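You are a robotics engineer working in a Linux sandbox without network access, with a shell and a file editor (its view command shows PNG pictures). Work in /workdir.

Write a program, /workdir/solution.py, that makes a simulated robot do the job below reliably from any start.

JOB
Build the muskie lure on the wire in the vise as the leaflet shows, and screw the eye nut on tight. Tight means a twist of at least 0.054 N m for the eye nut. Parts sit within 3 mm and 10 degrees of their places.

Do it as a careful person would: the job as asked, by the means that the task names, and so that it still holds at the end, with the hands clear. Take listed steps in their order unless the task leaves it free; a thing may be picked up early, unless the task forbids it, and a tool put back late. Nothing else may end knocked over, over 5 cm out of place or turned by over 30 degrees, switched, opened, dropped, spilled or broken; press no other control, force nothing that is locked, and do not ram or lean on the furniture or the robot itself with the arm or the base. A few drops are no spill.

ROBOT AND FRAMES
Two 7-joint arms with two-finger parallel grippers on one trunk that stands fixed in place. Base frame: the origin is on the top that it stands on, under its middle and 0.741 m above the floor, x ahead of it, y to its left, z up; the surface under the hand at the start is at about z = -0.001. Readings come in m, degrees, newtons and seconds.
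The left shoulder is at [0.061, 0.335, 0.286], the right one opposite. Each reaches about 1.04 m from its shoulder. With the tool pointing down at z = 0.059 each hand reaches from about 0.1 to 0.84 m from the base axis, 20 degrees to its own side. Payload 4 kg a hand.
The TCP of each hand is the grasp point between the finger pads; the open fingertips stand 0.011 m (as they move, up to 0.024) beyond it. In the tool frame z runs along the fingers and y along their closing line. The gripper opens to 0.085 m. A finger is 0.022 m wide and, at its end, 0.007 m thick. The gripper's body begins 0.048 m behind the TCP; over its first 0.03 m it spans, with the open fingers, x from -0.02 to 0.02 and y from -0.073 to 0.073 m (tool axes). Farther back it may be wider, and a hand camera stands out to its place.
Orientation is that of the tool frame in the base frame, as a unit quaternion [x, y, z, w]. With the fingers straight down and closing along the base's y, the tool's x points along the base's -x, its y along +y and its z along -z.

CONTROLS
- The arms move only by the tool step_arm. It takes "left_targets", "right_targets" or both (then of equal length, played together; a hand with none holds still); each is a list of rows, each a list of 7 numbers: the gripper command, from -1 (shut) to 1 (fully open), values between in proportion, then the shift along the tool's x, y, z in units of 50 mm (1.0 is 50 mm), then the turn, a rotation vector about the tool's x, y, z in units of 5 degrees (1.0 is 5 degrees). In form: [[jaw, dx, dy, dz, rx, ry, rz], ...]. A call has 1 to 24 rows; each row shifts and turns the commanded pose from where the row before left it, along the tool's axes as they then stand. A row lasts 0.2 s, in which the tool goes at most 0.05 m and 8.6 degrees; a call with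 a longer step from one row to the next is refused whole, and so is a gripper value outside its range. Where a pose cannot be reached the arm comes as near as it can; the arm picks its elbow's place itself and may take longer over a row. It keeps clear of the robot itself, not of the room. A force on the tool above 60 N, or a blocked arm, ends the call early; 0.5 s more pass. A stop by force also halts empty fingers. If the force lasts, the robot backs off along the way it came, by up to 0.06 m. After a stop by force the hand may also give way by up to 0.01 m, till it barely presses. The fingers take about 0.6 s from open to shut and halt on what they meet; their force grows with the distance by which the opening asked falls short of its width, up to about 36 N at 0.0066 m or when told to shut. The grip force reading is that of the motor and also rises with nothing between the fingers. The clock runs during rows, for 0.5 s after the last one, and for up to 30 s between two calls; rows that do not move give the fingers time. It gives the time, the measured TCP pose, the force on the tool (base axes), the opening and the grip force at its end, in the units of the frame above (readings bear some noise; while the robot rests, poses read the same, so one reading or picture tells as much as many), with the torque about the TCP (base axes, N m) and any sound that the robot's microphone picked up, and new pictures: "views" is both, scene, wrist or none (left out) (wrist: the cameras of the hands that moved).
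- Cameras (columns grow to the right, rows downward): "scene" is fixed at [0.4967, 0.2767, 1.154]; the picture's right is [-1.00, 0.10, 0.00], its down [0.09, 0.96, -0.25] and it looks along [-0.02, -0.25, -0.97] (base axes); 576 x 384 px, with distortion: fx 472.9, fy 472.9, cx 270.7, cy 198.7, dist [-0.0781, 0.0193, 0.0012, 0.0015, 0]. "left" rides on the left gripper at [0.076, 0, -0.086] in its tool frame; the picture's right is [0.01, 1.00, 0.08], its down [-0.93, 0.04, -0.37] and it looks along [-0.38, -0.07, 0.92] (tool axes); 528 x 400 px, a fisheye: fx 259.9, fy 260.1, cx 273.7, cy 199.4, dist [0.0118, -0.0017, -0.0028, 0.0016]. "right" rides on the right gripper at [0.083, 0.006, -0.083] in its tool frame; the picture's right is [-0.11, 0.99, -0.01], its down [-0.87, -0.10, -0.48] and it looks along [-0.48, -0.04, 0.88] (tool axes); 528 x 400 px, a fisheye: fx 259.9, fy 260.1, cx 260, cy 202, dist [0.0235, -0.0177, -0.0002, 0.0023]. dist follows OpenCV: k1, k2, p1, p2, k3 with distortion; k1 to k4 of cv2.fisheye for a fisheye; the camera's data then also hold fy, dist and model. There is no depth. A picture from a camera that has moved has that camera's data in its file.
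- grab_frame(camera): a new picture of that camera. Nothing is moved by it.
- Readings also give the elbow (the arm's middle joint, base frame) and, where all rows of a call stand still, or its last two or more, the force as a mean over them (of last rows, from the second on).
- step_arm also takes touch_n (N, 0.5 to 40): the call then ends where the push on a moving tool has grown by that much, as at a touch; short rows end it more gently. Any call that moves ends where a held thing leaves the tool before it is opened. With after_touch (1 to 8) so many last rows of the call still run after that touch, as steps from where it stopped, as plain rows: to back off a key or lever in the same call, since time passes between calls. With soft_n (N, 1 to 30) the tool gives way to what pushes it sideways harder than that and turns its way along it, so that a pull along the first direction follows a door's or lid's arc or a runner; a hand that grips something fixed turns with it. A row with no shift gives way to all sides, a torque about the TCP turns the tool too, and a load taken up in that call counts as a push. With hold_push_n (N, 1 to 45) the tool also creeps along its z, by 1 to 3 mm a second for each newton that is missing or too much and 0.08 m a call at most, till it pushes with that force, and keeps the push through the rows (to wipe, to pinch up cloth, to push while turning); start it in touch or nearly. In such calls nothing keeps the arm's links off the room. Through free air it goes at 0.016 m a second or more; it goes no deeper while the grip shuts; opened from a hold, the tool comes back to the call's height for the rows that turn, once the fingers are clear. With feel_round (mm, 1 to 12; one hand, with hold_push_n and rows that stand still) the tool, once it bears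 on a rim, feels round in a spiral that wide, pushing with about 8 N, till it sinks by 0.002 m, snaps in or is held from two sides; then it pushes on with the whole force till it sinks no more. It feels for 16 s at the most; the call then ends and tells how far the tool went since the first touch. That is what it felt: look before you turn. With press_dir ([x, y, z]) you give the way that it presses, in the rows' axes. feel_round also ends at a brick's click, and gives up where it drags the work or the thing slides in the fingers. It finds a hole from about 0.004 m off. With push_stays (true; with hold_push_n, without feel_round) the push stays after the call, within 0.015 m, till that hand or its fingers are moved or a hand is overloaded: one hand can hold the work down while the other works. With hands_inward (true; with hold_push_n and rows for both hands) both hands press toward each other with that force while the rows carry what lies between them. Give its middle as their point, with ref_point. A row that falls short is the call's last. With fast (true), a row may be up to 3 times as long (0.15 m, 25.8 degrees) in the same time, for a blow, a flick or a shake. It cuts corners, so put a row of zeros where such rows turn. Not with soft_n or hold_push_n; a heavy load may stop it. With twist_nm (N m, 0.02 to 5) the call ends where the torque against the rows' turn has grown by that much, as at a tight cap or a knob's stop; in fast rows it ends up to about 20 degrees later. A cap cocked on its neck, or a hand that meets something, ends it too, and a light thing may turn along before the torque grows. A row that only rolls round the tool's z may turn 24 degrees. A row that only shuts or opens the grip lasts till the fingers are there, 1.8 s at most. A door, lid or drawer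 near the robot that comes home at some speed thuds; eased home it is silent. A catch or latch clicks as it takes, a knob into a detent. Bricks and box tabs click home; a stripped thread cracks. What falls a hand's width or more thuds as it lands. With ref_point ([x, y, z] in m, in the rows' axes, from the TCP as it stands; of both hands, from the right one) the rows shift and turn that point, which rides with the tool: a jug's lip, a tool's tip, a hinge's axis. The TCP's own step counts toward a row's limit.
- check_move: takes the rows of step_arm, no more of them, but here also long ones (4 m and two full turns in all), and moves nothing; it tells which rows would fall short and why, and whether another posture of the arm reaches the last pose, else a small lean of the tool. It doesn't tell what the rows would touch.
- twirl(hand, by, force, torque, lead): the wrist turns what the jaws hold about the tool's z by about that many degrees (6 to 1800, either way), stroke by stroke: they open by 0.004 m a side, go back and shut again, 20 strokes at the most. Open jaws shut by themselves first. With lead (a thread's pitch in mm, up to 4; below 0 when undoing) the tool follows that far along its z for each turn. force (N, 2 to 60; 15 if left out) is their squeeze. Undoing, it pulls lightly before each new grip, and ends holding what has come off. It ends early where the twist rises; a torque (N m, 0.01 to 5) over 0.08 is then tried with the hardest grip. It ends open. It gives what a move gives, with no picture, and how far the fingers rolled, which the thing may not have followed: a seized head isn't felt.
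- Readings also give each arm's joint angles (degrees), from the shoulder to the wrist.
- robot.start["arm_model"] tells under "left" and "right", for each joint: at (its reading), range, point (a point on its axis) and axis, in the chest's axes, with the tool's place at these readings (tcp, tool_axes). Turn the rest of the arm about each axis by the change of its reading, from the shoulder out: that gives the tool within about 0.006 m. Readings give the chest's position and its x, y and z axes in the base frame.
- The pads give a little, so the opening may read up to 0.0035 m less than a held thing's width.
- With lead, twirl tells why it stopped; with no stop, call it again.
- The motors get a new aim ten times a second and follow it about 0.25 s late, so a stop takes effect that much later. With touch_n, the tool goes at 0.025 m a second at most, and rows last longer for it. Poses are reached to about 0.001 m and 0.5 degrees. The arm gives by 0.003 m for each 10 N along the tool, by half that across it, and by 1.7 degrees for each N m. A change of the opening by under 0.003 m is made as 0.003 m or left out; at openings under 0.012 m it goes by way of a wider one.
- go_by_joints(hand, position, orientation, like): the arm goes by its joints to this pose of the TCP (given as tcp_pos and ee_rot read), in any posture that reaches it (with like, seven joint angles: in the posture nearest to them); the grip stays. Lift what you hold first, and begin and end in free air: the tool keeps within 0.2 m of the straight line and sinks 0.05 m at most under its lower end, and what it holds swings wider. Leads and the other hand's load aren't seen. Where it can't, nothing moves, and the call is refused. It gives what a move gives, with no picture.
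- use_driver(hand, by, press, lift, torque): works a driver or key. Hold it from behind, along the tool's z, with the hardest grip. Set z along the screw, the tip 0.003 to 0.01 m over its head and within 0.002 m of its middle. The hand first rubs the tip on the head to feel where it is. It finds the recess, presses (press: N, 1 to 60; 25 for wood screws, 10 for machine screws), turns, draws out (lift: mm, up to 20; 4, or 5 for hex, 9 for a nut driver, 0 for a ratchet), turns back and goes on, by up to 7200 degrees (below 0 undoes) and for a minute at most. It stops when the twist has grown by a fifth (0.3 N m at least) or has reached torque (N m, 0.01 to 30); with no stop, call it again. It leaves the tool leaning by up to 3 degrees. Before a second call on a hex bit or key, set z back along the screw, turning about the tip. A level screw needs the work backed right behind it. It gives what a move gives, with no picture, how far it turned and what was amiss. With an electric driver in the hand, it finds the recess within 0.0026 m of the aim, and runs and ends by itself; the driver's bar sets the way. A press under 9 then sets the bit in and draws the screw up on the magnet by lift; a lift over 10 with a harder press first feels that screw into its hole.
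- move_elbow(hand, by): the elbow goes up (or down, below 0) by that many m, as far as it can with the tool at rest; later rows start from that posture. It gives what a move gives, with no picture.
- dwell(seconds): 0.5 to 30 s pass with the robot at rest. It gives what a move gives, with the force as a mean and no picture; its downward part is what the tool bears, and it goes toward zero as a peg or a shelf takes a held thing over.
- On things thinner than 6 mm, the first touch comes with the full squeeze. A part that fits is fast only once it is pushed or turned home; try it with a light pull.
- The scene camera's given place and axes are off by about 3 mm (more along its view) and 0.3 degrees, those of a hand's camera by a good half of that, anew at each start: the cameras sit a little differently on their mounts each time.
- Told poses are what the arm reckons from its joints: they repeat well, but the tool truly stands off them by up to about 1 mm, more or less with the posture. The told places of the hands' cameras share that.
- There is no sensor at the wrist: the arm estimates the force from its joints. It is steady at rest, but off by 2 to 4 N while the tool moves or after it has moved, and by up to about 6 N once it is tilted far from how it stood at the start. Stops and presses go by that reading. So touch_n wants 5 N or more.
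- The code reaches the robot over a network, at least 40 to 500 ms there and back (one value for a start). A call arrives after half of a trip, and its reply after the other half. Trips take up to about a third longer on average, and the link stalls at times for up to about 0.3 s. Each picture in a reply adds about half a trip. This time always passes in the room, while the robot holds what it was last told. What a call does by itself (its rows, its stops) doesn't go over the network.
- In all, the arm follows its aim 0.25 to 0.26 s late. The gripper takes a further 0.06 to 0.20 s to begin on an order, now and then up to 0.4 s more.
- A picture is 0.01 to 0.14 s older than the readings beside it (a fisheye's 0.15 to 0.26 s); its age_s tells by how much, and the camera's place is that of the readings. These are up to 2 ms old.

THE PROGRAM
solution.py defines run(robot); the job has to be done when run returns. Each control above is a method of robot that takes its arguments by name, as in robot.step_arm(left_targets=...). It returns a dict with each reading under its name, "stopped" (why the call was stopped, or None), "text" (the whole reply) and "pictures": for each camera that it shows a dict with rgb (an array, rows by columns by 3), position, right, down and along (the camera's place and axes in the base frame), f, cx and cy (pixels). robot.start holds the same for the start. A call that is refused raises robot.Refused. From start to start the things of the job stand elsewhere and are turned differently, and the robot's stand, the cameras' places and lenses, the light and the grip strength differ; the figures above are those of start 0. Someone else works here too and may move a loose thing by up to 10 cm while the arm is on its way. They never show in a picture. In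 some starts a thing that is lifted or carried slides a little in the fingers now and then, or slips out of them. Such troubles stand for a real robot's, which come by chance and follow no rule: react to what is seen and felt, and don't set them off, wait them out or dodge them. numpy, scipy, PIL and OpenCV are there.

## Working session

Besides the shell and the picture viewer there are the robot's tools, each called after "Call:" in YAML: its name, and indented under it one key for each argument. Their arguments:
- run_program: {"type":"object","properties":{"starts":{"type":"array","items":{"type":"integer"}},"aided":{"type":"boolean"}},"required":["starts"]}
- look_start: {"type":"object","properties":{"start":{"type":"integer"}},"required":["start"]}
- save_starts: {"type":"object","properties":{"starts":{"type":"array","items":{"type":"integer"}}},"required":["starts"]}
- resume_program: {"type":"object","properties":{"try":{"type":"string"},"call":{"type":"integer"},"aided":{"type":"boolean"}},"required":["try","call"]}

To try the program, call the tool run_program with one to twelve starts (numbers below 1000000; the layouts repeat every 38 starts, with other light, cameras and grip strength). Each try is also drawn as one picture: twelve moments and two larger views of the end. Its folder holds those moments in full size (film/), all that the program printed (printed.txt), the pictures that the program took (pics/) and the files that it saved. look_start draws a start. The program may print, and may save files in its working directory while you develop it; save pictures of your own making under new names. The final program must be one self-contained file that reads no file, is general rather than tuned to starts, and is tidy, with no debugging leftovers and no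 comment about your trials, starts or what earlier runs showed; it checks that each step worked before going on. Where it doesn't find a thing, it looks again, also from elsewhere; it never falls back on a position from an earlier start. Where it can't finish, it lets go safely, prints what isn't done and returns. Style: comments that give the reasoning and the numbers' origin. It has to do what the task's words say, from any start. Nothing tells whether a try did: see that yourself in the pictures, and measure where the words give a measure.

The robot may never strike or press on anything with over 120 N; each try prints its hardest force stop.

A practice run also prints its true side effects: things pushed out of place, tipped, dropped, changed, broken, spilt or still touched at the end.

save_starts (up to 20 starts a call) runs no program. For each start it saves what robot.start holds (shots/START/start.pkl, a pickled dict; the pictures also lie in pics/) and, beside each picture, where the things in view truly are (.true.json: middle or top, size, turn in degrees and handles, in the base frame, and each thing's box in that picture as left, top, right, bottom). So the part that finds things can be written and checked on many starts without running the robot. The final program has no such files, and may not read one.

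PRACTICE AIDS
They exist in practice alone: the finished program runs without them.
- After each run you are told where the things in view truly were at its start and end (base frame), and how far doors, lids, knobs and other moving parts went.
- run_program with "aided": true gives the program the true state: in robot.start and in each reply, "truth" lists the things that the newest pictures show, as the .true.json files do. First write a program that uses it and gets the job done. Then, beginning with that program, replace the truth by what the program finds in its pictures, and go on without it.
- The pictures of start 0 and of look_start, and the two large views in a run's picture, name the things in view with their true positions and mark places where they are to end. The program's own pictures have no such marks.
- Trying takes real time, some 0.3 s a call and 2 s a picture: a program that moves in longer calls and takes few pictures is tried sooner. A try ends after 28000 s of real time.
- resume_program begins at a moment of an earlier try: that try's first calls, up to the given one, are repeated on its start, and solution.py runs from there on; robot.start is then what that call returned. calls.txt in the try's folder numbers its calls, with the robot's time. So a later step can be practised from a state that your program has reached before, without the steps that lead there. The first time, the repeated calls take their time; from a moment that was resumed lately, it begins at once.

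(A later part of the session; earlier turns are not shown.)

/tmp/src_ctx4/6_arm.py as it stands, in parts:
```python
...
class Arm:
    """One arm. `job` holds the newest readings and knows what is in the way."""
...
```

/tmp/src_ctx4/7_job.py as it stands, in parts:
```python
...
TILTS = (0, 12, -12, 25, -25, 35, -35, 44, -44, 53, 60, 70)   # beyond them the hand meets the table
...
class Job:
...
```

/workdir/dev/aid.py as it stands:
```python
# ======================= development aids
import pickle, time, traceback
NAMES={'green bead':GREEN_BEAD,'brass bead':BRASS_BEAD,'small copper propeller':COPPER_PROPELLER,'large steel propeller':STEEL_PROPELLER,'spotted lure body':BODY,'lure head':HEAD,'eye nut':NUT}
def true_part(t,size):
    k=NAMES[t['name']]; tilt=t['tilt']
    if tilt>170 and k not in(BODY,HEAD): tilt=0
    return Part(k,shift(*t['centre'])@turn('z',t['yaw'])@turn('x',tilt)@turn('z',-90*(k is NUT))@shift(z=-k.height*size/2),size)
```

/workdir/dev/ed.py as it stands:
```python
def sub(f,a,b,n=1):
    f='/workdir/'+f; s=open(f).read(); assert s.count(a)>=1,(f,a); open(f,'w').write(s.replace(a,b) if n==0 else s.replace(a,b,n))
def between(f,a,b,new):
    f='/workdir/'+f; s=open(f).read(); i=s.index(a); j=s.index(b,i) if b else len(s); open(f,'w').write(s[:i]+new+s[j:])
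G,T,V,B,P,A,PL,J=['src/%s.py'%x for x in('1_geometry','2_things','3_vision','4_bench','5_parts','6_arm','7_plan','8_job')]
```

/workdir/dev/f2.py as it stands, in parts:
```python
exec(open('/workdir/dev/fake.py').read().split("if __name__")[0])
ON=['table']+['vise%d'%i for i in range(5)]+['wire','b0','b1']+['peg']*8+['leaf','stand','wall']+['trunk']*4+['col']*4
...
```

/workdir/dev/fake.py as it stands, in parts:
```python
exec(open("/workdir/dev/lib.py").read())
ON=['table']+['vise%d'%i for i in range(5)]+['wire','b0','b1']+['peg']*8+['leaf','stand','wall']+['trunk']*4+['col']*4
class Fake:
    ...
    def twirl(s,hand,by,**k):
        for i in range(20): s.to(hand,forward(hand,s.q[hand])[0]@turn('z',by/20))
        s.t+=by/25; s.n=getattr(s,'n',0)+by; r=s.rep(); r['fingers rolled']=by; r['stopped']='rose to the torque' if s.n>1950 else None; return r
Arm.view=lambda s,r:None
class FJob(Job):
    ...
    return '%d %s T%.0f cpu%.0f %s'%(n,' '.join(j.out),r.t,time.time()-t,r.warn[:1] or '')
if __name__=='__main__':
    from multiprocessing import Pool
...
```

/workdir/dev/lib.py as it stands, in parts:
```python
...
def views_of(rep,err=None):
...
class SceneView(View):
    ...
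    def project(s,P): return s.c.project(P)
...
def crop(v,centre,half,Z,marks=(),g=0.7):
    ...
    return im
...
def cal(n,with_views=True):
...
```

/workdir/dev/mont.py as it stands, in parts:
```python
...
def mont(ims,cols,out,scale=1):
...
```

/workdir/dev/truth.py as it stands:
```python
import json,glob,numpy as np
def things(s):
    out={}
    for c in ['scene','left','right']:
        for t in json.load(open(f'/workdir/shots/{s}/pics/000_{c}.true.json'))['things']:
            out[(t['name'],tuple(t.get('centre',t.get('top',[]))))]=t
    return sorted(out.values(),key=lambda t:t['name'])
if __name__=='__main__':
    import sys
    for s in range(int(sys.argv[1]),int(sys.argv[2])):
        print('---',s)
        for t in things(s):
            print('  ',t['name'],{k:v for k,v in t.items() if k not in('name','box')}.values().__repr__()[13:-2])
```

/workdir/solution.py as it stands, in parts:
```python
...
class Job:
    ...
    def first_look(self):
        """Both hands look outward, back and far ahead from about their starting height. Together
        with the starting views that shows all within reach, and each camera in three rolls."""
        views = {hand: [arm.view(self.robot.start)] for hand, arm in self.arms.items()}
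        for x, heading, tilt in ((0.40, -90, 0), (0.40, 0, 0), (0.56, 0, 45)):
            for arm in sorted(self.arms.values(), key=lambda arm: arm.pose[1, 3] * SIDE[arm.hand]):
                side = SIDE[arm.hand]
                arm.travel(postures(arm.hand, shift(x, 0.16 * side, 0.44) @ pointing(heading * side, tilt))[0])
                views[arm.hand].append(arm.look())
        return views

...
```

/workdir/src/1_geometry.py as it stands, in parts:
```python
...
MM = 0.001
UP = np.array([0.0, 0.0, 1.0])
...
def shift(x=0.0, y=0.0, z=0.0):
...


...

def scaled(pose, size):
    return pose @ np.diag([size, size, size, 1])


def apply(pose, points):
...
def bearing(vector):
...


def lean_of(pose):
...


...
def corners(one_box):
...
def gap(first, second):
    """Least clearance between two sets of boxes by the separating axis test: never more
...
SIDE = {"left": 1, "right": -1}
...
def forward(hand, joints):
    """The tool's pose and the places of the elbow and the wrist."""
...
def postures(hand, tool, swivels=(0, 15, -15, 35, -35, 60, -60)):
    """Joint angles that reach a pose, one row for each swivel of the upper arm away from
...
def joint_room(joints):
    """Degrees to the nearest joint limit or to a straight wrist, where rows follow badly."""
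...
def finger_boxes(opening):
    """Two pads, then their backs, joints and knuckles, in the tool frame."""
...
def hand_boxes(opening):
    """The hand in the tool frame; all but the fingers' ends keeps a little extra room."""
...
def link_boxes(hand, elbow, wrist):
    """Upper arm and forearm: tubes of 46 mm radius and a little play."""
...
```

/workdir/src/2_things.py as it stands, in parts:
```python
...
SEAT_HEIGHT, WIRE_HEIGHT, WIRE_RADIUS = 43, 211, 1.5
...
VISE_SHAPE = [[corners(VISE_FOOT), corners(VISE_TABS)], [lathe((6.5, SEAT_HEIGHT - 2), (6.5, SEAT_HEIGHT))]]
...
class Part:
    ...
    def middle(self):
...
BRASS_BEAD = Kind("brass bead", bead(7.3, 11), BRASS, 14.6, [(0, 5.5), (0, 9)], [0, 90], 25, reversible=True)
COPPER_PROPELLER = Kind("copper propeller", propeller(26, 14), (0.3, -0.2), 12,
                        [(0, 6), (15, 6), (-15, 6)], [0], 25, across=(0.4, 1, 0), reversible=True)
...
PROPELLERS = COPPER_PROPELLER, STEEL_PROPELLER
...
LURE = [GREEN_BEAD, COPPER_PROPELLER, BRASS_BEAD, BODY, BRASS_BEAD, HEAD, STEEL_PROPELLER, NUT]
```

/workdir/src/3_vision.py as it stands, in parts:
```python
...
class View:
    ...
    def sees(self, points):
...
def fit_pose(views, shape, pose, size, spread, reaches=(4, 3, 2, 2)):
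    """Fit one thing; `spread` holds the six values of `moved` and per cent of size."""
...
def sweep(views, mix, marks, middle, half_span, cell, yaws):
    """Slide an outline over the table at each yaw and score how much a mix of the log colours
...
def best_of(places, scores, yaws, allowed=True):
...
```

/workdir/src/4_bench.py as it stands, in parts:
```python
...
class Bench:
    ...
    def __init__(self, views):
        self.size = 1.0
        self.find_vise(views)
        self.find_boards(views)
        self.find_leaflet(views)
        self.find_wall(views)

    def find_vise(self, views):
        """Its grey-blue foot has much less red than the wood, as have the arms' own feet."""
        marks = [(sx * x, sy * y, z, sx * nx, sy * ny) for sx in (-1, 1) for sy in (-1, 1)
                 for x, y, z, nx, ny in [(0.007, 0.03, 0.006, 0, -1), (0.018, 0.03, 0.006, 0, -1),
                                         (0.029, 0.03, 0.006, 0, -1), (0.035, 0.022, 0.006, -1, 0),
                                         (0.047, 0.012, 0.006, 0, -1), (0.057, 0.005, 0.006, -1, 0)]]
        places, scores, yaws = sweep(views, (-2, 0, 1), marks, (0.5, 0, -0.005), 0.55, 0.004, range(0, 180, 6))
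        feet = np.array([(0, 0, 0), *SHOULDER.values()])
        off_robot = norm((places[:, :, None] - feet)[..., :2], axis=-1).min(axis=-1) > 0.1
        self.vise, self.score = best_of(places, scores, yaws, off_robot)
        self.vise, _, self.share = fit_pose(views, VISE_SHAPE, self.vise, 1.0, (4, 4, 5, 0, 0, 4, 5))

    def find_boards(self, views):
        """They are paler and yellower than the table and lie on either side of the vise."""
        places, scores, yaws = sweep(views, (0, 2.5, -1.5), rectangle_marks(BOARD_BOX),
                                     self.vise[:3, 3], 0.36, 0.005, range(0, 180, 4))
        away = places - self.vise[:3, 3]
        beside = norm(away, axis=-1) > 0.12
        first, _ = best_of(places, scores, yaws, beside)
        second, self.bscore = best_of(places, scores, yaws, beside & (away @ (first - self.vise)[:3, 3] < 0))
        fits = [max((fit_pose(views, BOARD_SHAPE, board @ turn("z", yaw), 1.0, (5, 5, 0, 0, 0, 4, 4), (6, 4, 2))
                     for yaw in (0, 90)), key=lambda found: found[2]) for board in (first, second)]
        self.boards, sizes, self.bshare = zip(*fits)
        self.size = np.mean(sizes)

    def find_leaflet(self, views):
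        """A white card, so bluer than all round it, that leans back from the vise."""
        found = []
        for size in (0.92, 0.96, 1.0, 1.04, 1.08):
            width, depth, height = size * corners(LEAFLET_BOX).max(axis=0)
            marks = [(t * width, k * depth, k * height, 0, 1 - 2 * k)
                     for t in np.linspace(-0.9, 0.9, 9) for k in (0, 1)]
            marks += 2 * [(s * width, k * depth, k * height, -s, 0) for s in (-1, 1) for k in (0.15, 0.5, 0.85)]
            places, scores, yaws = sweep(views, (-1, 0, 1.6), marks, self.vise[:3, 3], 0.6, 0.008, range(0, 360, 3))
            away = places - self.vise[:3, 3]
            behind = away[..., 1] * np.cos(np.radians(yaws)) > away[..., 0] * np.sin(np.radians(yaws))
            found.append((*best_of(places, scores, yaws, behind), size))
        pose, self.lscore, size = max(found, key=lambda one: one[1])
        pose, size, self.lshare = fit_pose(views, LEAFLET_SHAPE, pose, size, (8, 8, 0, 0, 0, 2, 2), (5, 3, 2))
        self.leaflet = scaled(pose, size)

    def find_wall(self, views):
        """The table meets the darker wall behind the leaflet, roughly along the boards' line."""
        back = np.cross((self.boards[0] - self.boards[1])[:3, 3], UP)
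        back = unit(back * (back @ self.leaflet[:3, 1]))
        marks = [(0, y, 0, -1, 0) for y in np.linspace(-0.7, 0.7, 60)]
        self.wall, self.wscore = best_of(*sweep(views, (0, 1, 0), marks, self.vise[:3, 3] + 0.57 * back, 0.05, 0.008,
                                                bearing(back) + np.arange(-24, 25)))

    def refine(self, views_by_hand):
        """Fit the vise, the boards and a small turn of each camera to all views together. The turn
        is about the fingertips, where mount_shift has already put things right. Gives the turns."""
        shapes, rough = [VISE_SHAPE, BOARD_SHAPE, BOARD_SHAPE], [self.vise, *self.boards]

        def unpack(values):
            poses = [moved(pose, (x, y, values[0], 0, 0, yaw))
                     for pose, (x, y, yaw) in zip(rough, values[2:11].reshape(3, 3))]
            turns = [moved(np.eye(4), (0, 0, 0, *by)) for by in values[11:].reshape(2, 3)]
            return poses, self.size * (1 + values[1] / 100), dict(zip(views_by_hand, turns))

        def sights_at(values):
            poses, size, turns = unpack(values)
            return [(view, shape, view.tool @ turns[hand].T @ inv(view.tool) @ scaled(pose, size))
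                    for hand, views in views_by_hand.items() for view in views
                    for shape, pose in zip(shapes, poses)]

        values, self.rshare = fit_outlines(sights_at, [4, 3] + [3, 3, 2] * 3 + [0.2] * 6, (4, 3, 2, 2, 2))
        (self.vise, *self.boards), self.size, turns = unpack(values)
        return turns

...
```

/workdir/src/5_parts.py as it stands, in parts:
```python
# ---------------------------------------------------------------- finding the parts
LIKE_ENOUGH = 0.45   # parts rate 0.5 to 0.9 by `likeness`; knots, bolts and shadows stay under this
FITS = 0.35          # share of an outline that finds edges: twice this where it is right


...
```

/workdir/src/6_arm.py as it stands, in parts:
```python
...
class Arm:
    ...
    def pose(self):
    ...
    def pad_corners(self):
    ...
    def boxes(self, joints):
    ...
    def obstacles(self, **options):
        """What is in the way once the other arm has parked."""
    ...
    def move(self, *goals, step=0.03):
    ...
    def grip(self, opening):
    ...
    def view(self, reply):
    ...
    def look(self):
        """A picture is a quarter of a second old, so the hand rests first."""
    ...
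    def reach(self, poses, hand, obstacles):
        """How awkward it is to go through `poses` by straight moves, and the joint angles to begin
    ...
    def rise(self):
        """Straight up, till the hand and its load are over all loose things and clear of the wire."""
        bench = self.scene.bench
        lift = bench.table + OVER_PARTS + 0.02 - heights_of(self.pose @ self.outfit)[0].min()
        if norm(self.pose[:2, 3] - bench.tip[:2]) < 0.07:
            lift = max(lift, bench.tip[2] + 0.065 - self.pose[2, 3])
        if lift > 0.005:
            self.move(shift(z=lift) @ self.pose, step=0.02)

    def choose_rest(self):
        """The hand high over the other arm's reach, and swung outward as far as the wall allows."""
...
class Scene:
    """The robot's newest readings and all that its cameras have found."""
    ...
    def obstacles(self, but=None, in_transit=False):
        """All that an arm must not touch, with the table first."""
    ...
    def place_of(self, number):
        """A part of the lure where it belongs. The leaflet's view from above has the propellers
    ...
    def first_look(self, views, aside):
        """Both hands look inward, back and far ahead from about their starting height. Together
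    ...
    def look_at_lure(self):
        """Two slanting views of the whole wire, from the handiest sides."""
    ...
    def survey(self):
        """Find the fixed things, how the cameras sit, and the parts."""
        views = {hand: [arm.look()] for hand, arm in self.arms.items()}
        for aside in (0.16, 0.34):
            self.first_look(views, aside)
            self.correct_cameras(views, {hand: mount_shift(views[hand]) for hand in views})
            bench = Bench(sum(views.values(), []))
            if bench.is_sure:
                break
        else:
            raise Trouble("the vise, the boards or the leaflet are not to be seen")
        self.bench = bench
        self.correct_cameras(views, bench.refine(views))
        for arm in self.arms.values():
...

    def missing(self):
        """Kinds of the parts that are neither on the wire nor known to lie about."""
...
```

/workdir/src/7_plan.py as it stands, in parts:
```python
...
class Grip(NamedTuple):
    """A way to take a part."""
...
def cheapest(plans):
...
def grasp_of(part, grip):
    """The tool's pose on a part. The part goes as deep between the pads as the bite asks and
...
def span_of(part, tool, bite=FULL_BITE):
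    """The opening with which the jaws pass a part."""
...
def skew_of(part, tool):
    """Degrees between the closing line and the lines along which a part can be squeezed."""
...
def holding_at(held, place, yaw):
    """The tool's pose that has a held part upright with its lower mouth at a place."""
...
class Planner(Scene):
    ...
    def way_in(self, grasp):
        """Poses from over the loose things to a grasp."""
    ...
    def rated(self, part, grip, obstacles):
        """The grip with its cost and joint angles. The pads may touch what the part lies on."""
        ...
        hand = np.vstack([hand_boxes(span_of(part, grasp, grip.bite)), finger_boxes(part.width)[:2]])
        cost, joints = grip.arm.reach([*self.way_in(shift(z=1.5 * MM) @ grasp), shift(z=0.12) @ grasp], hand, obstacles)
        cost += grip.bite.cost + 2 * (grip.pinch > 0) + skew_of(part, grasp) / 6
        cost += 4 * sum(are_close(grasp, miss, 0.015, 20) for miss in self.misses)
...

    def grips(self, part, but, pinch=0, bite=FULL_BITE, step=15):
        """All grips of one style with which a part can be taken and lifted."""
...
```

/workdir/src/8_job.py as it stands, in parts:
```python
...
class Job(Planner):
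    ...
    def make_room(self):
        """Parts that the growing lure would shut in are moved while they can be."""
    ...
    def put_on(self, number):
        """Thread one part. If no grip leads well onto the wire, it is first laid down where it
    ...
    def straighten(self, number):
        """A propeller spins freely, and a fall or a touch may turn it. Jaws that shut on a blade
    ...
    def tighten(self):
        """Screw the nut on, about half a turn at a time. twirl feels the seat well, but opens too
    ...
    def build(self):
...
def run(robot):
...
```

```bash
cd /workdir/dev && python3 - <<'E'
from ed import *
sub(A,"views = {hand: [arm.look()] for","views = {hand: [arm.view(self.robot.start)] for")
sub(B,'''        self.size = 1.0
        self.find_vise(views)
        self.find_boards(views)
        self.find_leaflet(views)
''','''        self.is_sure = min(self.find_vise(views), self.find_boards(views), self.find_leaflet(views)) > FITS
''')
sub(B,'''        self.vise, self.score = best_of(places, scores, yaws, off_robot)
        self.vise, _, self.share = fit_pose(views, VISE_SHAPE, self.vise, 1.0, (4, 4, 5, 0, 0, 4, 5))
''','''        rough, _ = best_of(places, scores, yaws, off_robot)
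        self.vise, _, share = fit_pose(views, VISE_SHAPE, rough, 1.0, (4, 4, 5, 0, 0, 4, 5))
        return share
''')
sub(B,'second, self.bscore =','second, _ =')
sub(B,'''self.bshare = zip(*fits)
        self.size = np.mean(sizes)
''','''shares = zip(*fits)
        self.size = np.mean(sizes)
        return min(shares)
''')
sub(B,'pose, self.lscore, size','pose, _, size'); sub(B,'pose, size, self.lshare','pose, size, share')
sub(B,'''scaled(pose, size)

    def find_wall''','''scaled(pose, size)
        return share

    def find_wall''')
sub(B,'''        self.wall, self.wscore = best_of(*sweep(views, (0, 1, 0), marks, self.vise[:3, 3] + 0.57 * back, 0.05, 0.008,
                                                bearing(back) + np.arange(-24, 25)))''','''        self.wall, _ = best_of(*sweep(views, (0, 1, 0), marks, self.vise[:3, 3] + 0.57 * back, 0.05, 0.008,
                                      bearing(back) + np.arange(-24, 25)))''')
sub(B,'values, self.rshare','values, _')
sub(P,'FITS = 0.35          # share of an outline that finds edges: twice this where it is right\n','')
sub(V,'stay under\n','stay under\nFITS = 0.35     # share of an outline that has to find edges; one that lies right has twice that\n')
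between('dev/fake.py','Arm.view=lambda','if __name__','''class NoView:
    tool=np.eye(4)
    def without(s,p): return s
Arm.view=lambda s,r:NoView()
fitted=lambda v,p,*a:p
def ease(s,goal):
    if s.held is None: goal=shift(z=max(s.scene.wanted.bottom-s.pad_corners[:,2].min()+s.pose[2,3]-goal[2,3],0))@goal; s.scene.robot.quiet=1
    s.move(goal); return False
Arm.ease_to=ease
class FJob(Job):
    wanted=None
    def relocate(s,*a): pass
    def sight_wire(s,v): return s.bench.tip
    def take_aim(s,*a): return s.bench.tip
    def note_if_seated(s,*a): s.stack.append(s.place_of(len(s.stack))); return True
    def find_tip(s,arm,way,tip): arm.move(holding_at(arm.held,tip-.002*UP,way.yaw))
    def approach(s,p,g): s.wanted=p; return Job.approach(s,p,g)
    def pick(s,part,g):
        k=skew_of(part,grasp_of(part,g))
        s.out.append('%s:%s%d%s%s(%.0f)'%(part.kind.name[:3],g.arm.hand[0].upper(),g.tilt,'k%.0f'%k if k>3 else '','' if g.bite is FULL_BITE and not g.pinch else '[p%d %g %g]'%(g.pinch,*g.bite[:2]),g.cost)); Job.pick(s,part,g); s.robot.quiet=0
    def set_down(s,*a): s.out[-1]+='>'; s.robot.quiet=1; Job.set_down(s,*a); s.robot.quiet=0
    def hover(s,arm):
        way,tip=Job.hover(s,arm); f=way.height-s.place_of(len(s.stack)).pose[2,3]
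        s.out[-1]+='f%.0f'%(f*1e3) if f>.04 else ''; return way,tip
    def can_straighten(s,n):
        p=s.stack[n]; g=cheapest(g for pinch in range(3) for g in s.grips(p,p,pinch,FULL_BITE._replace(play=20),step=180)); s.out.append('S%d=%s'%(n,'%.0f'%g.cost if g else '!!'))
    def survey(s):
        for h,a in s.arms.items():
            v=views_of(s.robot.start)[h=='right']; a.camera=inv(v.tool)@v.told
        s.first_look({h:[] for h in SIDE},.16); s.bench,_,P,d=cal(s.n%38,False); s.bench.size=d['s']
        z=d['z']; s.bench.vise[2,3]=z
        for b in s.bench.boards: b[2,3]=z
        for a in s.arms.values(): a.choose_rest()
        s.loose=P
        for p in s.loose: p.pose[2,3]+=max(z-p.bottom,0)
def one(n):
    r=Fake(n); j=FJob(r); j.n=n; j.out=[]; t=time.time()
    try:
        r.job=j; j.survey()
        try: j.make_room()
        except Trouble as e: j.out.append('!!%s!!'%e)
        j.out.append('|')
        for i,k in enumerate(LURE):
            try: j.put_on(i)
            except Trouble as e:
                j.out.append('!!%s!!'%e); j.stack.append(j.place_of(i)); j.loose=[p for p in j.loose if p is not next((p for p in j.loose[::-1] if p.kind is k),None)]
                for a in j.arms.values(): a.held=None
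            if k in PROPELLERS: j.can_straighten(i)
        j.tighten(); j.can_straighten(1); j.can_straighten(6); j.out.append('v%d'%len(j.look_at_lure()))
    except Trouble as e: j.out.append('!!%s!!'%e)
    return '%d %s T%.0f cpu%.0f %s'%(n,' '.join(j.out),r.t,time.time()-t,r.warn[:1] or '')
''')
sub('dev/fake.py',"'7_job'","'8_job'",0)
sub('dev/fake.py',"[-2]","[-1:]",0)
sub('dev/fake.py',"range(5)]","range(6)]"); sub('dev/fake.py',"['trunk']*4","['trunk']*7")
sub('dev/fake.py',"r['fingers rolled']=by; r['stopped']='rose to the torque' if s.n>1950 else None","r['fingers rolled']=by if s.n<800 else 10; r['stopped']='rose to the torque asked for' if s.n>800 else None")
E
cat > rec.py <<'E'
# ---- recorder
_LOG=open('log.pkl','wb')
def note(tag,x): pickle.dump((tag,x),_LOG); _LOG.flush()
_call=Scene.call
Job.wanted=None
_OWN=set(dir(Job))-{'call','build','insist'}
def call(s,control,**k):
    r=_call(s,control,**k)
    who='/'.join(dict.fromkeys(f.name for f in traceback.extract_stack() if f.name in _OWN))
    note('call',dict(who=who,control=control,args=k,reply=r,held={h:(a.held.kind.name,a.held.pose) for h,a in s.arms.items() if a.held},wanted=s.wanted and (s.wanted.kind.name,s.wanted.pose.copy()),nstack=len(s.stack),loose=[(p.kind.name,p.pose) for p in s.loose],stack=[(p.kind.name,p.pose) for p in s.stack],jaw={h:a.jaw for h,a in s.arms.items()},vise=s.bench and s.bench.vise))
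    odd={a:b for a,b in r.items() if 'out of reach' in a or a in('heard',) or (a=='stopped' and b)}
    if control=='twirl': s.rolled=getattr(s,'rolled',[])+[int(r['fingers rolled'])]+['S']*bool(r['stopped']); odd={} if 'torque asked' in str(odd) else odd
    if odd: print('  %.0f'%r['time'],who.split('/')[-1],str(odd)[:110])
    return r
Scene.call=call
def wrap(name,before=None,after=None):
    f=getattr(Job,name)
    def g(s,*a):
        if before: before(s,*a)
        r=f(s,*a)
        if after: after(s,r,*a)
        return r
    setattr(Job,name,g)
def _surveyed(s,r):
    note('bench',dict(bench=s.bench.__dict__,err={h:a.mount_error for h,a in s.arms.items()}))
    print('survey %.0f'%s.readings['time'],'size %.3f table %.4f'%(s.bench.size,s.bench.table),'vise',s.bench.vise[:2,3].round(4),'%.1f'%bearing(s.bench.vise[:3,0]),[k.name for k in s.missing()])
wrap('survey',lambda s:note('start',s.robot.start),_surveyed)
wrap('approach',lambda s,p,g:setattr(s,'wanted',p),lambda s,r,p,g:r or print('  replan',p.kind.name))
wrap('pick',lambda s,p,g:print('%.0f'%s.readings['time'],p.kind.name[:5],g.arm.hand[0],g.tilt,'' if g.bite is FULL_BITE and not g.pinch else (g.pinch,*g.bite[:2]),'c%.0f'%g.cost))
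wrap('set_down',None,lambda s,r,a:print('   laid, lean %.0f'%lean_of(s.loose[-1].pose)))
wrap('tighten',None,lambda s,r:print('%.0f'%s.readings['time'],'rolled',sum(x for x in s.rolled if x!='S'),s.rolled[-5:]))
E
(timeout 570 python3 fake.py 5 6 11 15 19 20 23 26 32 35 4 17 > fake.out 2>&1; cat fake.out | cut -c1-400)
```

```text
5 red:L-12[p1 11 3](5)> | gre:L-44(9) cop:L44k15(7)f50 S1=3 bra:R44(4) spo:L0(3)f50 bra:L25(3) red:L12(1) ste:R0(3) S6=3 eye:R25(9) S1=!! S6=9 v2 T605 cpu30 
6 | gre:R-44(5) !!no arm can take the copper propeller!! S1=4 bra:L44(4) spo:R44(3) bra:L44(5) red:R44(5) ste:L12(3) S6=4 eye:R25(6) S1=!! S6=!! v2 T525 cpu27 
11 eye:R53[p1 11 11](6)> cop:L-25[p1 11 11](4)> !!no arm can take the brass bead!! | gre:L44(4)f50 cop:L44k15(8) S1=4 bra:R53(4) spo:R44(3) !!no arm can take the brass bead!! red:L35(3) ste:L25(2) S6=4 eye:R35(4) S1=!! S6=!! v2 T608 cpu55 
15 | gre:R44(6)f50 cop:L53k30[p1 11 11](16)> cop:L44(7) S1=4 bra:L53(4) spo:L12(3) bra:L25(2) red:L35(2) ste:L25(2) S6=4 eye:L12(1)> eye:L44(4) S1=!! S6=!! v2 T640 cpu57 
19 eye:L-12k30[p1 -2.5 2.5](18)> | gre:R-44(5) cop:L-25(2)> cop:R-44(9)f50 S1=6 bra:L44(4) spo:R-44(3) bra:R25(2) red:L0(2) ste:R0(4) S6=4 eye:R25k6(8) S1=!! S6=!! v2 T699 cpu56 
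20 | gre:L53[p1 2.5 2.5](10)> gre:L60(3) cop:L-44(7) S1=4 bra:R35(5) spo:R-44(3) bra:R25(2) red:L35(3) ste:R12(2) S6=4 eye:R25(4) S1=!! S6=!! v2 T587 cpu54 
23 eye:R-12k15[p1 -2.5 2.5](14)> | gre:L35(6)f50 cop:L53(6) S1=4 bra:R44(3) spo:L0(2) bra:R25(2) red:R25(1) ste:R25(2) S6=4 eye:L12(6) S1=!! S6=!! v2 T607 cpu31 [('short', 'right', ['pick'], array([ 51.,  64.,   1.,  12.,  11., 100., 108.]))]
26 | gre:L44(4)f50 cop:L44(10) S1=5 bra:L44(4) spo:L44(4) bra:R53(11)> bra:L25(2) red:R12(3) ste:R25(3) S6=4 eye:R35(5) S1=!! S6=!! v2 T621 cpu46 
32 cop:R-12k37[p1 11 3](11)> | gre:L60(10) cop:L44(8) S1=4 bra:L35(5) spo:L0(3) bra:R25(2) red:R25(3) ste:L-12(3) S6=4 eye:L60(6) S1=!! S6=!! v2 T626 cpu44 
35 bra:R-12[p0 -2.5 2.5](10)> eye:R-35k15[p1 11 11](8)> | gre:L53(4) cop:R44k15(7) S1=4 bra:R53(4) spo:L-44(3) bra:L25(2) red:L35(2) ste:L12(3) S6=4 eye:R25(6) S1=!! S6=!! v2 T608 cpu34 [('short', 'right', ['pick'], array([ 19.,  68.,   2.,   7., -14., 108., -82.]))]
4 cop:R-35[p2 2.5 2.5](12)> red:L-12(2)> | gre:R60(4) cop:R53(5) S1=4 bra:R44(5) spo:L0(3) bra:L12(4) red:L12(2) ste:L12(3) S6=4 eye:L60(4) S1=!! S6=9 v2 T596 cpu43 
17 eye:R0k15[p0 3.5 11](9)> | gre:L0[p0 3.5 11](4)> gre:L53(4) cop:R0(0)> cop:L53(5) S1=5 bra:R60(4) spo:L-44(4) bra:R35(3) red:R25(3) ste:R-12[p1 11 11](6)> ste:L25(2) S6=4 eye:R25(5) S1=!! S6=!! v2 T779 cpu91 [('hit', 'right', ['tighten'], -5, 15, 'trunk')]
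```

```bash
cd /workdir/dev && python3 - <<'E'
from ed import *
sub(A,"if norm(self.pose[:2, 3] - bench.tip[:2]) < 0.07:","if norm(self.pose[:2, 3] - bench.tip[:2]) < 0.07 and self.pose[2, 3] > bench.table + SEAT_HEIGHT * MM:")
E
cat > f3.py <<'E'
from fake import *
r=Fake(6); j=FJob(r); j.n=6; j.out=[]; r.job=j; j.survey(); p=[p for p in j.loose if p.kind is COPPER_PROPELLER][0]; a=j.arms['right']
for pinch in range(3):
  for h in range(0,360,15):
    for t in (44,53,56,60,65,70):
        g=Grip(a,h,t,pinch,FULL_BITE); G=grasp_of(p,g); O=np.array([postures(a.hand,T) for T in [*j.way_in(G),shift(z=.12)@G]]); room=joint_room(O).min(0); k=room.argmax()
        if room[k]>-10: print(pinch,h,t,'skew %.0f'%skew_of(p,G),room[k].round(),O[:,k,3].round(),O[:,k,4].round(),O[:,k,5].round(),j.rated(p,g,a.obstacles(but=p)).cost)
r=Fake(11); j=FJob(r); j.n=11; j.out=[]; r.job=j; j.survey(); p=[p for p in j.loose if p.kind is BRASS_BEAD][0]; j.loose=[p]; print(bearing(j.bench.vise[:3,0]),j.bench.size); out=[]
for a in j.arms.values():
  O=a.obstacles(but=p)
  for pinch,b,h,t in itertools.product((0,1),SMALL_BITES[2:],range(0,360,15),TILTS):
        g=Grip(a,h,t,pinch,b); G=shift(z=.0015)@grasp_of(p,g)
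        if joint_room(postures(a.hand,G)).max()<2: continue
        H=G@np.vstack([hand_boxes(span_of(p,G,b)),finger_boxes(p.width)[:2]]); x=gap(H,O)
        if x>-.003: out.append((round(x*1e3,1),a.hand,pinch,b[:2],h,t,[(i,ON[k]) for i in range(len(H)) for k in range(12) if gap(H[i:i+1],O[k:k+1])<.0005],joint_room(np.array([postures(a.hand,T) for T in [*j.way_in(G),shift(z=.12)@G]])).max(1).round()))
for o in sorted(out,key=lambda o:-o[0])[:8]: print(o)
E
python3 f3.py
```

```text
0 285 60 skew 75 15.0 [42. 39. 17. 25.] [69. 83. 60. 53.] [27. 25. 28. 30.] inf
0 285 65 skew 75 21.0 [47. 42. 23. 32.] [ 90. 102.  83.  74.] [27. 28. 26. 27.] inf
0 285 70 skew 75 22.0 [51. 44. 26. 37.] [107. 116. 100.  94.] [30. 32. 28. 27.] inf
0 300 53 skew 60 5.0 [42. 42. 22. 25.] [21. 36. 17. 13.] [17. 10. 19. 27.] inf
0 300 56 skew 60 2.0 [47. 46. 28. 32.] [35. 76. 30. 19.] [11.  7. 12. 19.] inf
0 300 60 skew 60 8.0 [54. 51. 35. 40.] [ -96. -128. -109.  -88.] [14. 13. 20. 22.] inf
0 300 65 skew 60 7.0 [58. 54. 39. 45.] [-141. -166. -135. -108.] [12. 16. 13. 14.] inf
0 300 70 skew 60 23.0 [60. 54. 38. 47.] [-32. -18. -15. -37.] [-31. -34. -29. -28.] inf
0 315 53 skew 45 10.0 [41. 40. 19. 22.] [-33. -48. -28. -22.] [21. 15. 23. 30.] inf
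0 315 56 skew 45 7.0 [46. 44. 25. 30.] [-48. -75. -43. -31.] [16. 12. 16. 22.] inf
0 315 60 skew 45 27.0 [52. 49. 33. 38.] [-111. -127. -140. -115.] [32. 32. 36. 37.] inf
0 315 65 skew 45 27.0 [57. 53. 37. 44.] [-127. -142. -144. -124.] [32. 34. 32. 33.] inf
0 315 70 skew 45 27.0 [60. 55. 39. 47.] [39. 25. 24. 42.] [-35. -38. -32. -32.] inf
0 330 65 skew 30 10.0 [42. 36. 12. 25.] [-83. -92. -73. -70.] [33. 32. 33. 33.] inf
0 330 70 skew 30 14.0 [45. 38. 16. 30.] [ -98. -105.  -88.  -86.] [35. 36. 33. 33.] inf
1 285 56 skew 75 9.0 [38. 36. 11. 19.] [55. 66. 46. 41.] [30. 26. 32. 36.] inf
1 285 60 skew 75 18.0 [43. 40. 20. 28.] [71. 85. 64. 56.] [27. 25. 27. 30.] inf
1 285 65 skew 75 21.0 [49. 44. 26. 34.] [ 92. 104.  86.  76.] [27. 28. 26. 27.] inf
1 285 70 skew 75 23.0 [52. 46. 28. 38.] [108. 117. 103.  96.] [31. 33. 28. 28.] inf
1 300 53 skew 60 4.0 [46. 45. 27. 30.] [23. 44. 21. 14.] [15.  9. 16. 24.] inf
1 300 56 skew 60 10.0 [51. 50. 34. 37.] [ -77. -101. -103.  -84.] [18. 15. 26. 29.] inf
1 300 60 skew 60 7.0 [56. 54. 39. 43.] [-101. -135. -109.  -87.] [12. 13. 16. 19.] inf
1 300 65 skew 60 23.0 [59. 55. 40. 46.] [133. 150. 149. 127.] [28. 30. 29. 28.] inf
1 300 70 skew 60 24.0 [62. 57. 42. 50.] [-31. -17. -17. -36.] [-31. -35. -30. -29.] inf
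1 315 53 skew 45 8.0 [45. 45. 27. 30.] [-37. -58. -36. -25.] [19. 13. 19. 26.] inf
1 315 56 skew 45 27.0 [51. 49. 34. 37.] [-101. -116. -129. -108.] [34. 32. 38. 41.] inf
1 315 60 skew 45 27.0 [56. 53. 38. 43.] [-113. -129. -130. -111.] [32. 32. 33. 35.] inf
1 315 65 skew 45 27.0 [60. 57. 42. 48.] [-129. -144. -143. -124.] [32. 35. 32. 32.] inf
1 315 70 skew 45 28.0 [64. 58. 44. 51.] [38. 25. 24. 41.] [-36. -39. -34. -33.] inf
1 330 56 skew 30 5.0 [36. 34.  7. 17.] [-57. -66. -50. -46.] [35. 32. 38. 41.] inf
1 330 60 skew 30 16.0 [41. 38. 18. 26.] [-71. -81. -65. -59.] [33. 31. 33. 35.] inf
1 330 65 skew 30 21.0 [46. 42. 23. 32.] [-87. -97. -82. -76.] [33. 33. 32. 33.] inf
1 330 70 skew 30 23.0 [50. 43. 25. 36.] [-101. -108.  -97.  -92.] [36. 37. 33. 33.] inf
2 285 60 skew 75 10.0 [40. 37. 12. 22.] [68. 81. 56. 51.] [27. 25. 29. 31.] inf
2 285 65 skew 75 18.0 [46. 41. 20. 30.] [ 89. 101.  79.  72.] [27. 27. 26. 27.] inf
2 285 70 skew 75 21.0 [49. 43. 23. 35.] [106. 115.  98.  92.] [30. 32. 27. 27.] inf
2 300 53 skew 60 7.0 [39. 38. 14. 18.] [18. 30. 14. 11.] [19. 12. 23. 30.] inf
2 300 56 skew 60 2.0 [44. 42. 22. 27.] [30. 61. 23. 16.] [13.  7. 15. 21.] inf
2 300 60 skew 60 2.0 [50. 47. 29. 34.] [ 72. 127.  56.  31.] [ 7.  8.  8. 12.] inf
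2 300 65 skew 60 7.0 [56. 52. 35. 42.] [-134. -161. -126. -103.] [12. 14. 14. 15.] inf
2 300 70 skew 60 7.0 [58. 53. 36. 45.] [156. 161. 153. 143.] [19. 25. 16. 12.] inf
2 315 56 skew 45 8.0 [41. 39. 16. 22.] [-41. -63. -33. -26.] [17. 13. 21. 26.] inf
2 315 60 skew 45 7.0 [47. 44. 24. 31.] [ -71. -103.  -58.  -42.] [13. 12. 14. 18.] inf
2 315 65 skew 45 7.0 [52. 48. 30. 37.] [-115. -134. -104.  -80.] [14. 18. 13. 12.] inf
2 315 70 skew 45 26.0 [57. 51. 34. 43.] [40. 26. 19. 43.] [-34. -36. -31. -32.] inf
-2.5243447411952147 0.996088033814312
```

```bash
cd /workdir/dev && python3 - <<'E'
s=open('f3.py').read()
s=s.replace("if room[k]>-10: print(pinch,h,t,'skew %.0f'%skew_of(p,G),room[k].round(),O[:,k,3].round(),O[:,k,4].round(),O[:,k,5].round(),j.rated(p,g,a.obstacles(but=p)).cost)",
"""if room[k]>2 and pinch==1:
            OB=a.obstacles(but=p); H=np.vstack([shift(z=.0015)@G@hand_boxes(span_of(p,G)),link_boxes(a.hand,*forward(a.hand,O[2,k])[1:])]); print(h,t,[(i,ON[k] if k<len(ON) else k,round(gap(H[i:i+1],OB[k:k+1])*1e3)) for i in range(len(H)) for k in range(len(OB)) if gap(H[i:i+1],OB[k:k+1])<.0005])""")
s=s.replace("if x>-.003","if x>-.008")
open('f3.py','w').write(s)
E
python3 f3.py; cat > g2.py <<'E'
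exec(open('lib.py').read())
ims=[]
for n in (6,11):
    b,V,P,d=cal(n); p=[p for p in P if p.kind is (COPPER_PROPELLER if n==6 else BRASS_BEAD)][0]
    for v in sorted([v for v in V if v.sees(p.middle[None])[0]],key=lambda v:norm(v.eye-p.middle))[:3]:
        pts=np.vstack([corners(x) for x in b.boxes()[1:18]])
        ims.append(crop(v,v.project(p.middle+(-.08*(n==6),0,0)),100 if n==6 else 50,2 if n==6 else 4,[(v.project(pts),(0,0,255))]))
mont(ims,3,'../view/a.png')
E
python3 g2.py
```

```text
285 56 [(15, 'leaf', -33)]
285 60 [(11, 'b1', -5), (15, 'leaf', -26)]
285 65 [(5, 'b1', -1), (9, 'peg', -2), (11, 'table', -1), (11, 'b1', -15), (11, 'peg', -1), (15, 'leaf', -25)]
285 70 [(5, 'b1', -5), (7, 'b1', -3), (8, 'b1', -1), (9, 'b1', -2), (9, 'peg', -8), (10, 'b1', 0), (11, 'table', -11), (11, 'b1', -25), (11, 'peg', -2), (15, 'leaf', -29)]
300 53 [(11, 'peg', -3), (15, 'leaf', -12)]
300 56 [(11, 'peg', -3), (15, 'leaf', -31)]
300 60 [(5, 'b1', -2), (10, 'peg', -3), (11, 'b1', -5), (11, 'peg', -3), (15, 'leaf', -26)]
300 65 [(5, 'b1', -5), (10, 'peg', -14), (11, 'table', -1), (11, 'b1', -15), (11, 'peg', -3), (15, 'leaf', -61), (16, 'leaf', -37)]
300 70 [(5, 'b1', -9), (7, 'b1', -3), (7, 'peg', -2), (8, 'b1', -1), (9, 'b1', -2), (10, 'b1', 0), (10, 'peg', -23), (11, 'table', -11), (11, 'b1', -25), (11, 'peg', -3), (15, 'leaf', -62), (16, 'leaf', -37)]
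315 53 [(11, 'peg', -9), (15, 'leaf', -12)]
315 56 [(5, 'b1', 0), (11, 'peg', -9), (15, 'leaf', -37)]
315 60 [(5, 'b1', -2), (10, 'peg', -4), (11, 'b1', -5), (11, 'peg', -9), (15, 'leaf', -27)]
315 65 [(5, 'b1', -6), (7, 'peg', -1), (10, 'peg', -15), (11, 'table', -1), (11, 'b1', -15), (11, 'peg', -9), (15, 'leaf', -26)]
315 70 [(5, 'b1', -9), (7, 'b1', -3), (7, 'peg', -1), (8, 'b1', -1), (9, 'b1', -2), (10, 'b1', 0), (10, 'peg', -23), (11, 'table', -11), (11, 'b1', -25), (11, 'peg', -9), (15, 'leaf', -29)]
330 56 [(5, 'b1', 0), (15, 'leaf', -50), (16, 'leaf', -14)]
330 60 [(5, 'b1', -3), (11, 'b1', -5), (15, 'leaf', -34), (16, 'leaf', -5)]
330 65 [(5, 'b1', -6), (11, 'table', -1), (11, 'b1', -15), (15, 'leaf', -33), (16, 'leaf', -7)]
330 70 [(5, 'b1', -10), (7, 'b1', -4), (8, 'b1', -1), (9, 'b1', -2), (10, 'b1', 0), (11, 'table', -11), (11, 'b1', -22), (15, 'leaf', -41), (16, 'leaf', -14)]
-2.5243447411952147 0.996088033814312
(np.float64(-3.1), 'left', 1, (-2.5, 2.5), 60, -25, [(1, 'vise0'), (1, 'vise3'), (1, 'vise4'), (3, 'vise4'), (16, 'vise0'), (16, 'vise3')], array([10., 20., 27., 16.]))
(np.float64(-3.3), 'left', 1, (-2.5, 2.5), 60, -35, [(1, 'vise0'), (1, 'vise3'), (1, 'vise4'), (3, 'vise4'), (15, 'vise0'), (16, 'vise0'), (16, 'vise3')], array([-180., -180.,    7., -180.]))
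(np.float64(-3.9), 'left', 0, (-2.5, 2.5), 60, -25, [(0, 'vise0'), (1, 'vise0'), (1, 'vise3'), (1, 'vise4'), (3, 'vise4'), (15, 'vise0'), (16, 'vise0'), (16, 'vise3')], array([10., 21., 27., 16.]))
(np.float64(-4.5), 'left', 0, (-3.5, 11), 60, -25, [(0, 'vise0'), (1, 'vise0'), (1, 'vise3'), (1, 'vise4'), (3, 'vise4'), (15, 'vise0'), (16, 'vise0'), (16, 'vise3')], array([11., 21., 27., 17.]))
(np.float64(-5.4), 'left', 1, (-3.5, 11), 60, -25, [(0, 'vise0'), (1, 'vise0'), (1, 'vise3'), (1, 'vise4'), (3, 'vise4'), (15, 'vise0'), (16, 'vise0'), (16, 'vise3'), (16, 'vise4')], array([12., 21., 27., 17.]))
(np.float64(-5.4), 'left', 1, (-2.5, 2.5), 75, -12, [(1, 'vise3'), (1, 'vise4'), (3, 'vise4'), (11, 'wire'), (16, 'vise3')], array([37., 46., 47., 36.]))
(np.float64(-5.9), 'left', 1, (2.5, 2.5), 15, 60, [(0, 'vise3'), (0, 'vise5'), (1, 'vise3'), (1, 'vise4'), (1, 'vise5'), (3, 'vise4'), (4, 'vise3'), (4, 'vise4'), (5, 'vise3'), (5, 'vise5'), (12, 'wire'), (15, 'vise3'), (15, 'vise5'), (16, 'vise3'), (16, 'vise4'), (16, 'vise5')], array([38., 39., 44., 42.]))
(np.float64(-5.9), 'left', 1, (-2.5, 2.5), 75, -25, [(1, 'vise0'), (1, 'vise3'), (1, 'vise4'), (1, 'vise5'), (3, 'vise4'), (15, 'vise0'), (16, 'vise0'), (16, 'vise3'), (16, 'vise5')], array([34., 42., 45., 34.]))
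```

View /workdir/view/a.png

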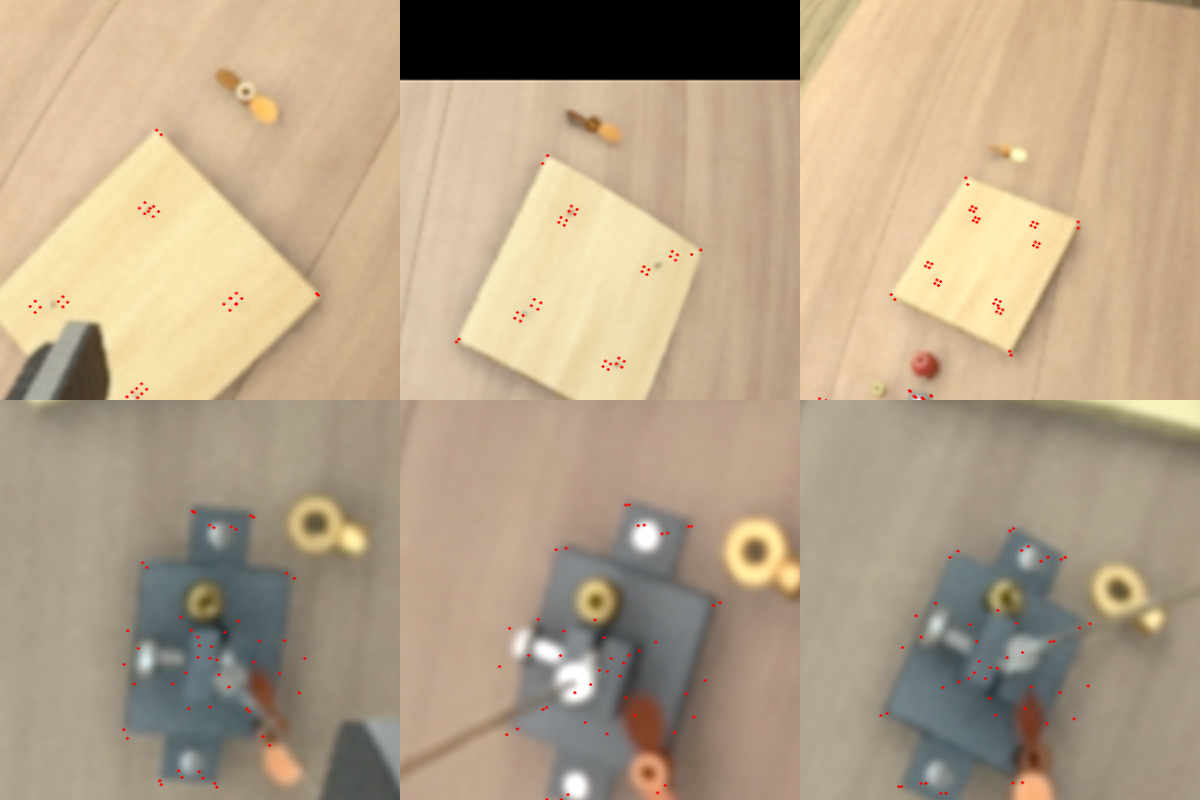

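```bash
cd /workdir/dev && python3 - <<'E'
from ed import *
sub(PL,'''        cost, joints = grip.arm.reach([*self.way_in(shift(z=1.5 * MM) @ grasp), shift(z=0.12) @ grasp], hand, obstacles)
''','''        lifted = [shift(z=0.12) @ grasp] if part.bottom < self.bench.table + SEAT_HEIGHT * MM else []
        cost, joints = grip.arm.reach(self.way_in(shift(z=1.5 * MM) @ grasp) + lifted, hand, obstacles)
''')
E
cd .. && dev/build.sh dev/aid.py dev/rec.py && python3 -c "import solution" && rm -f log.pkl
```

```text
(no output)
```

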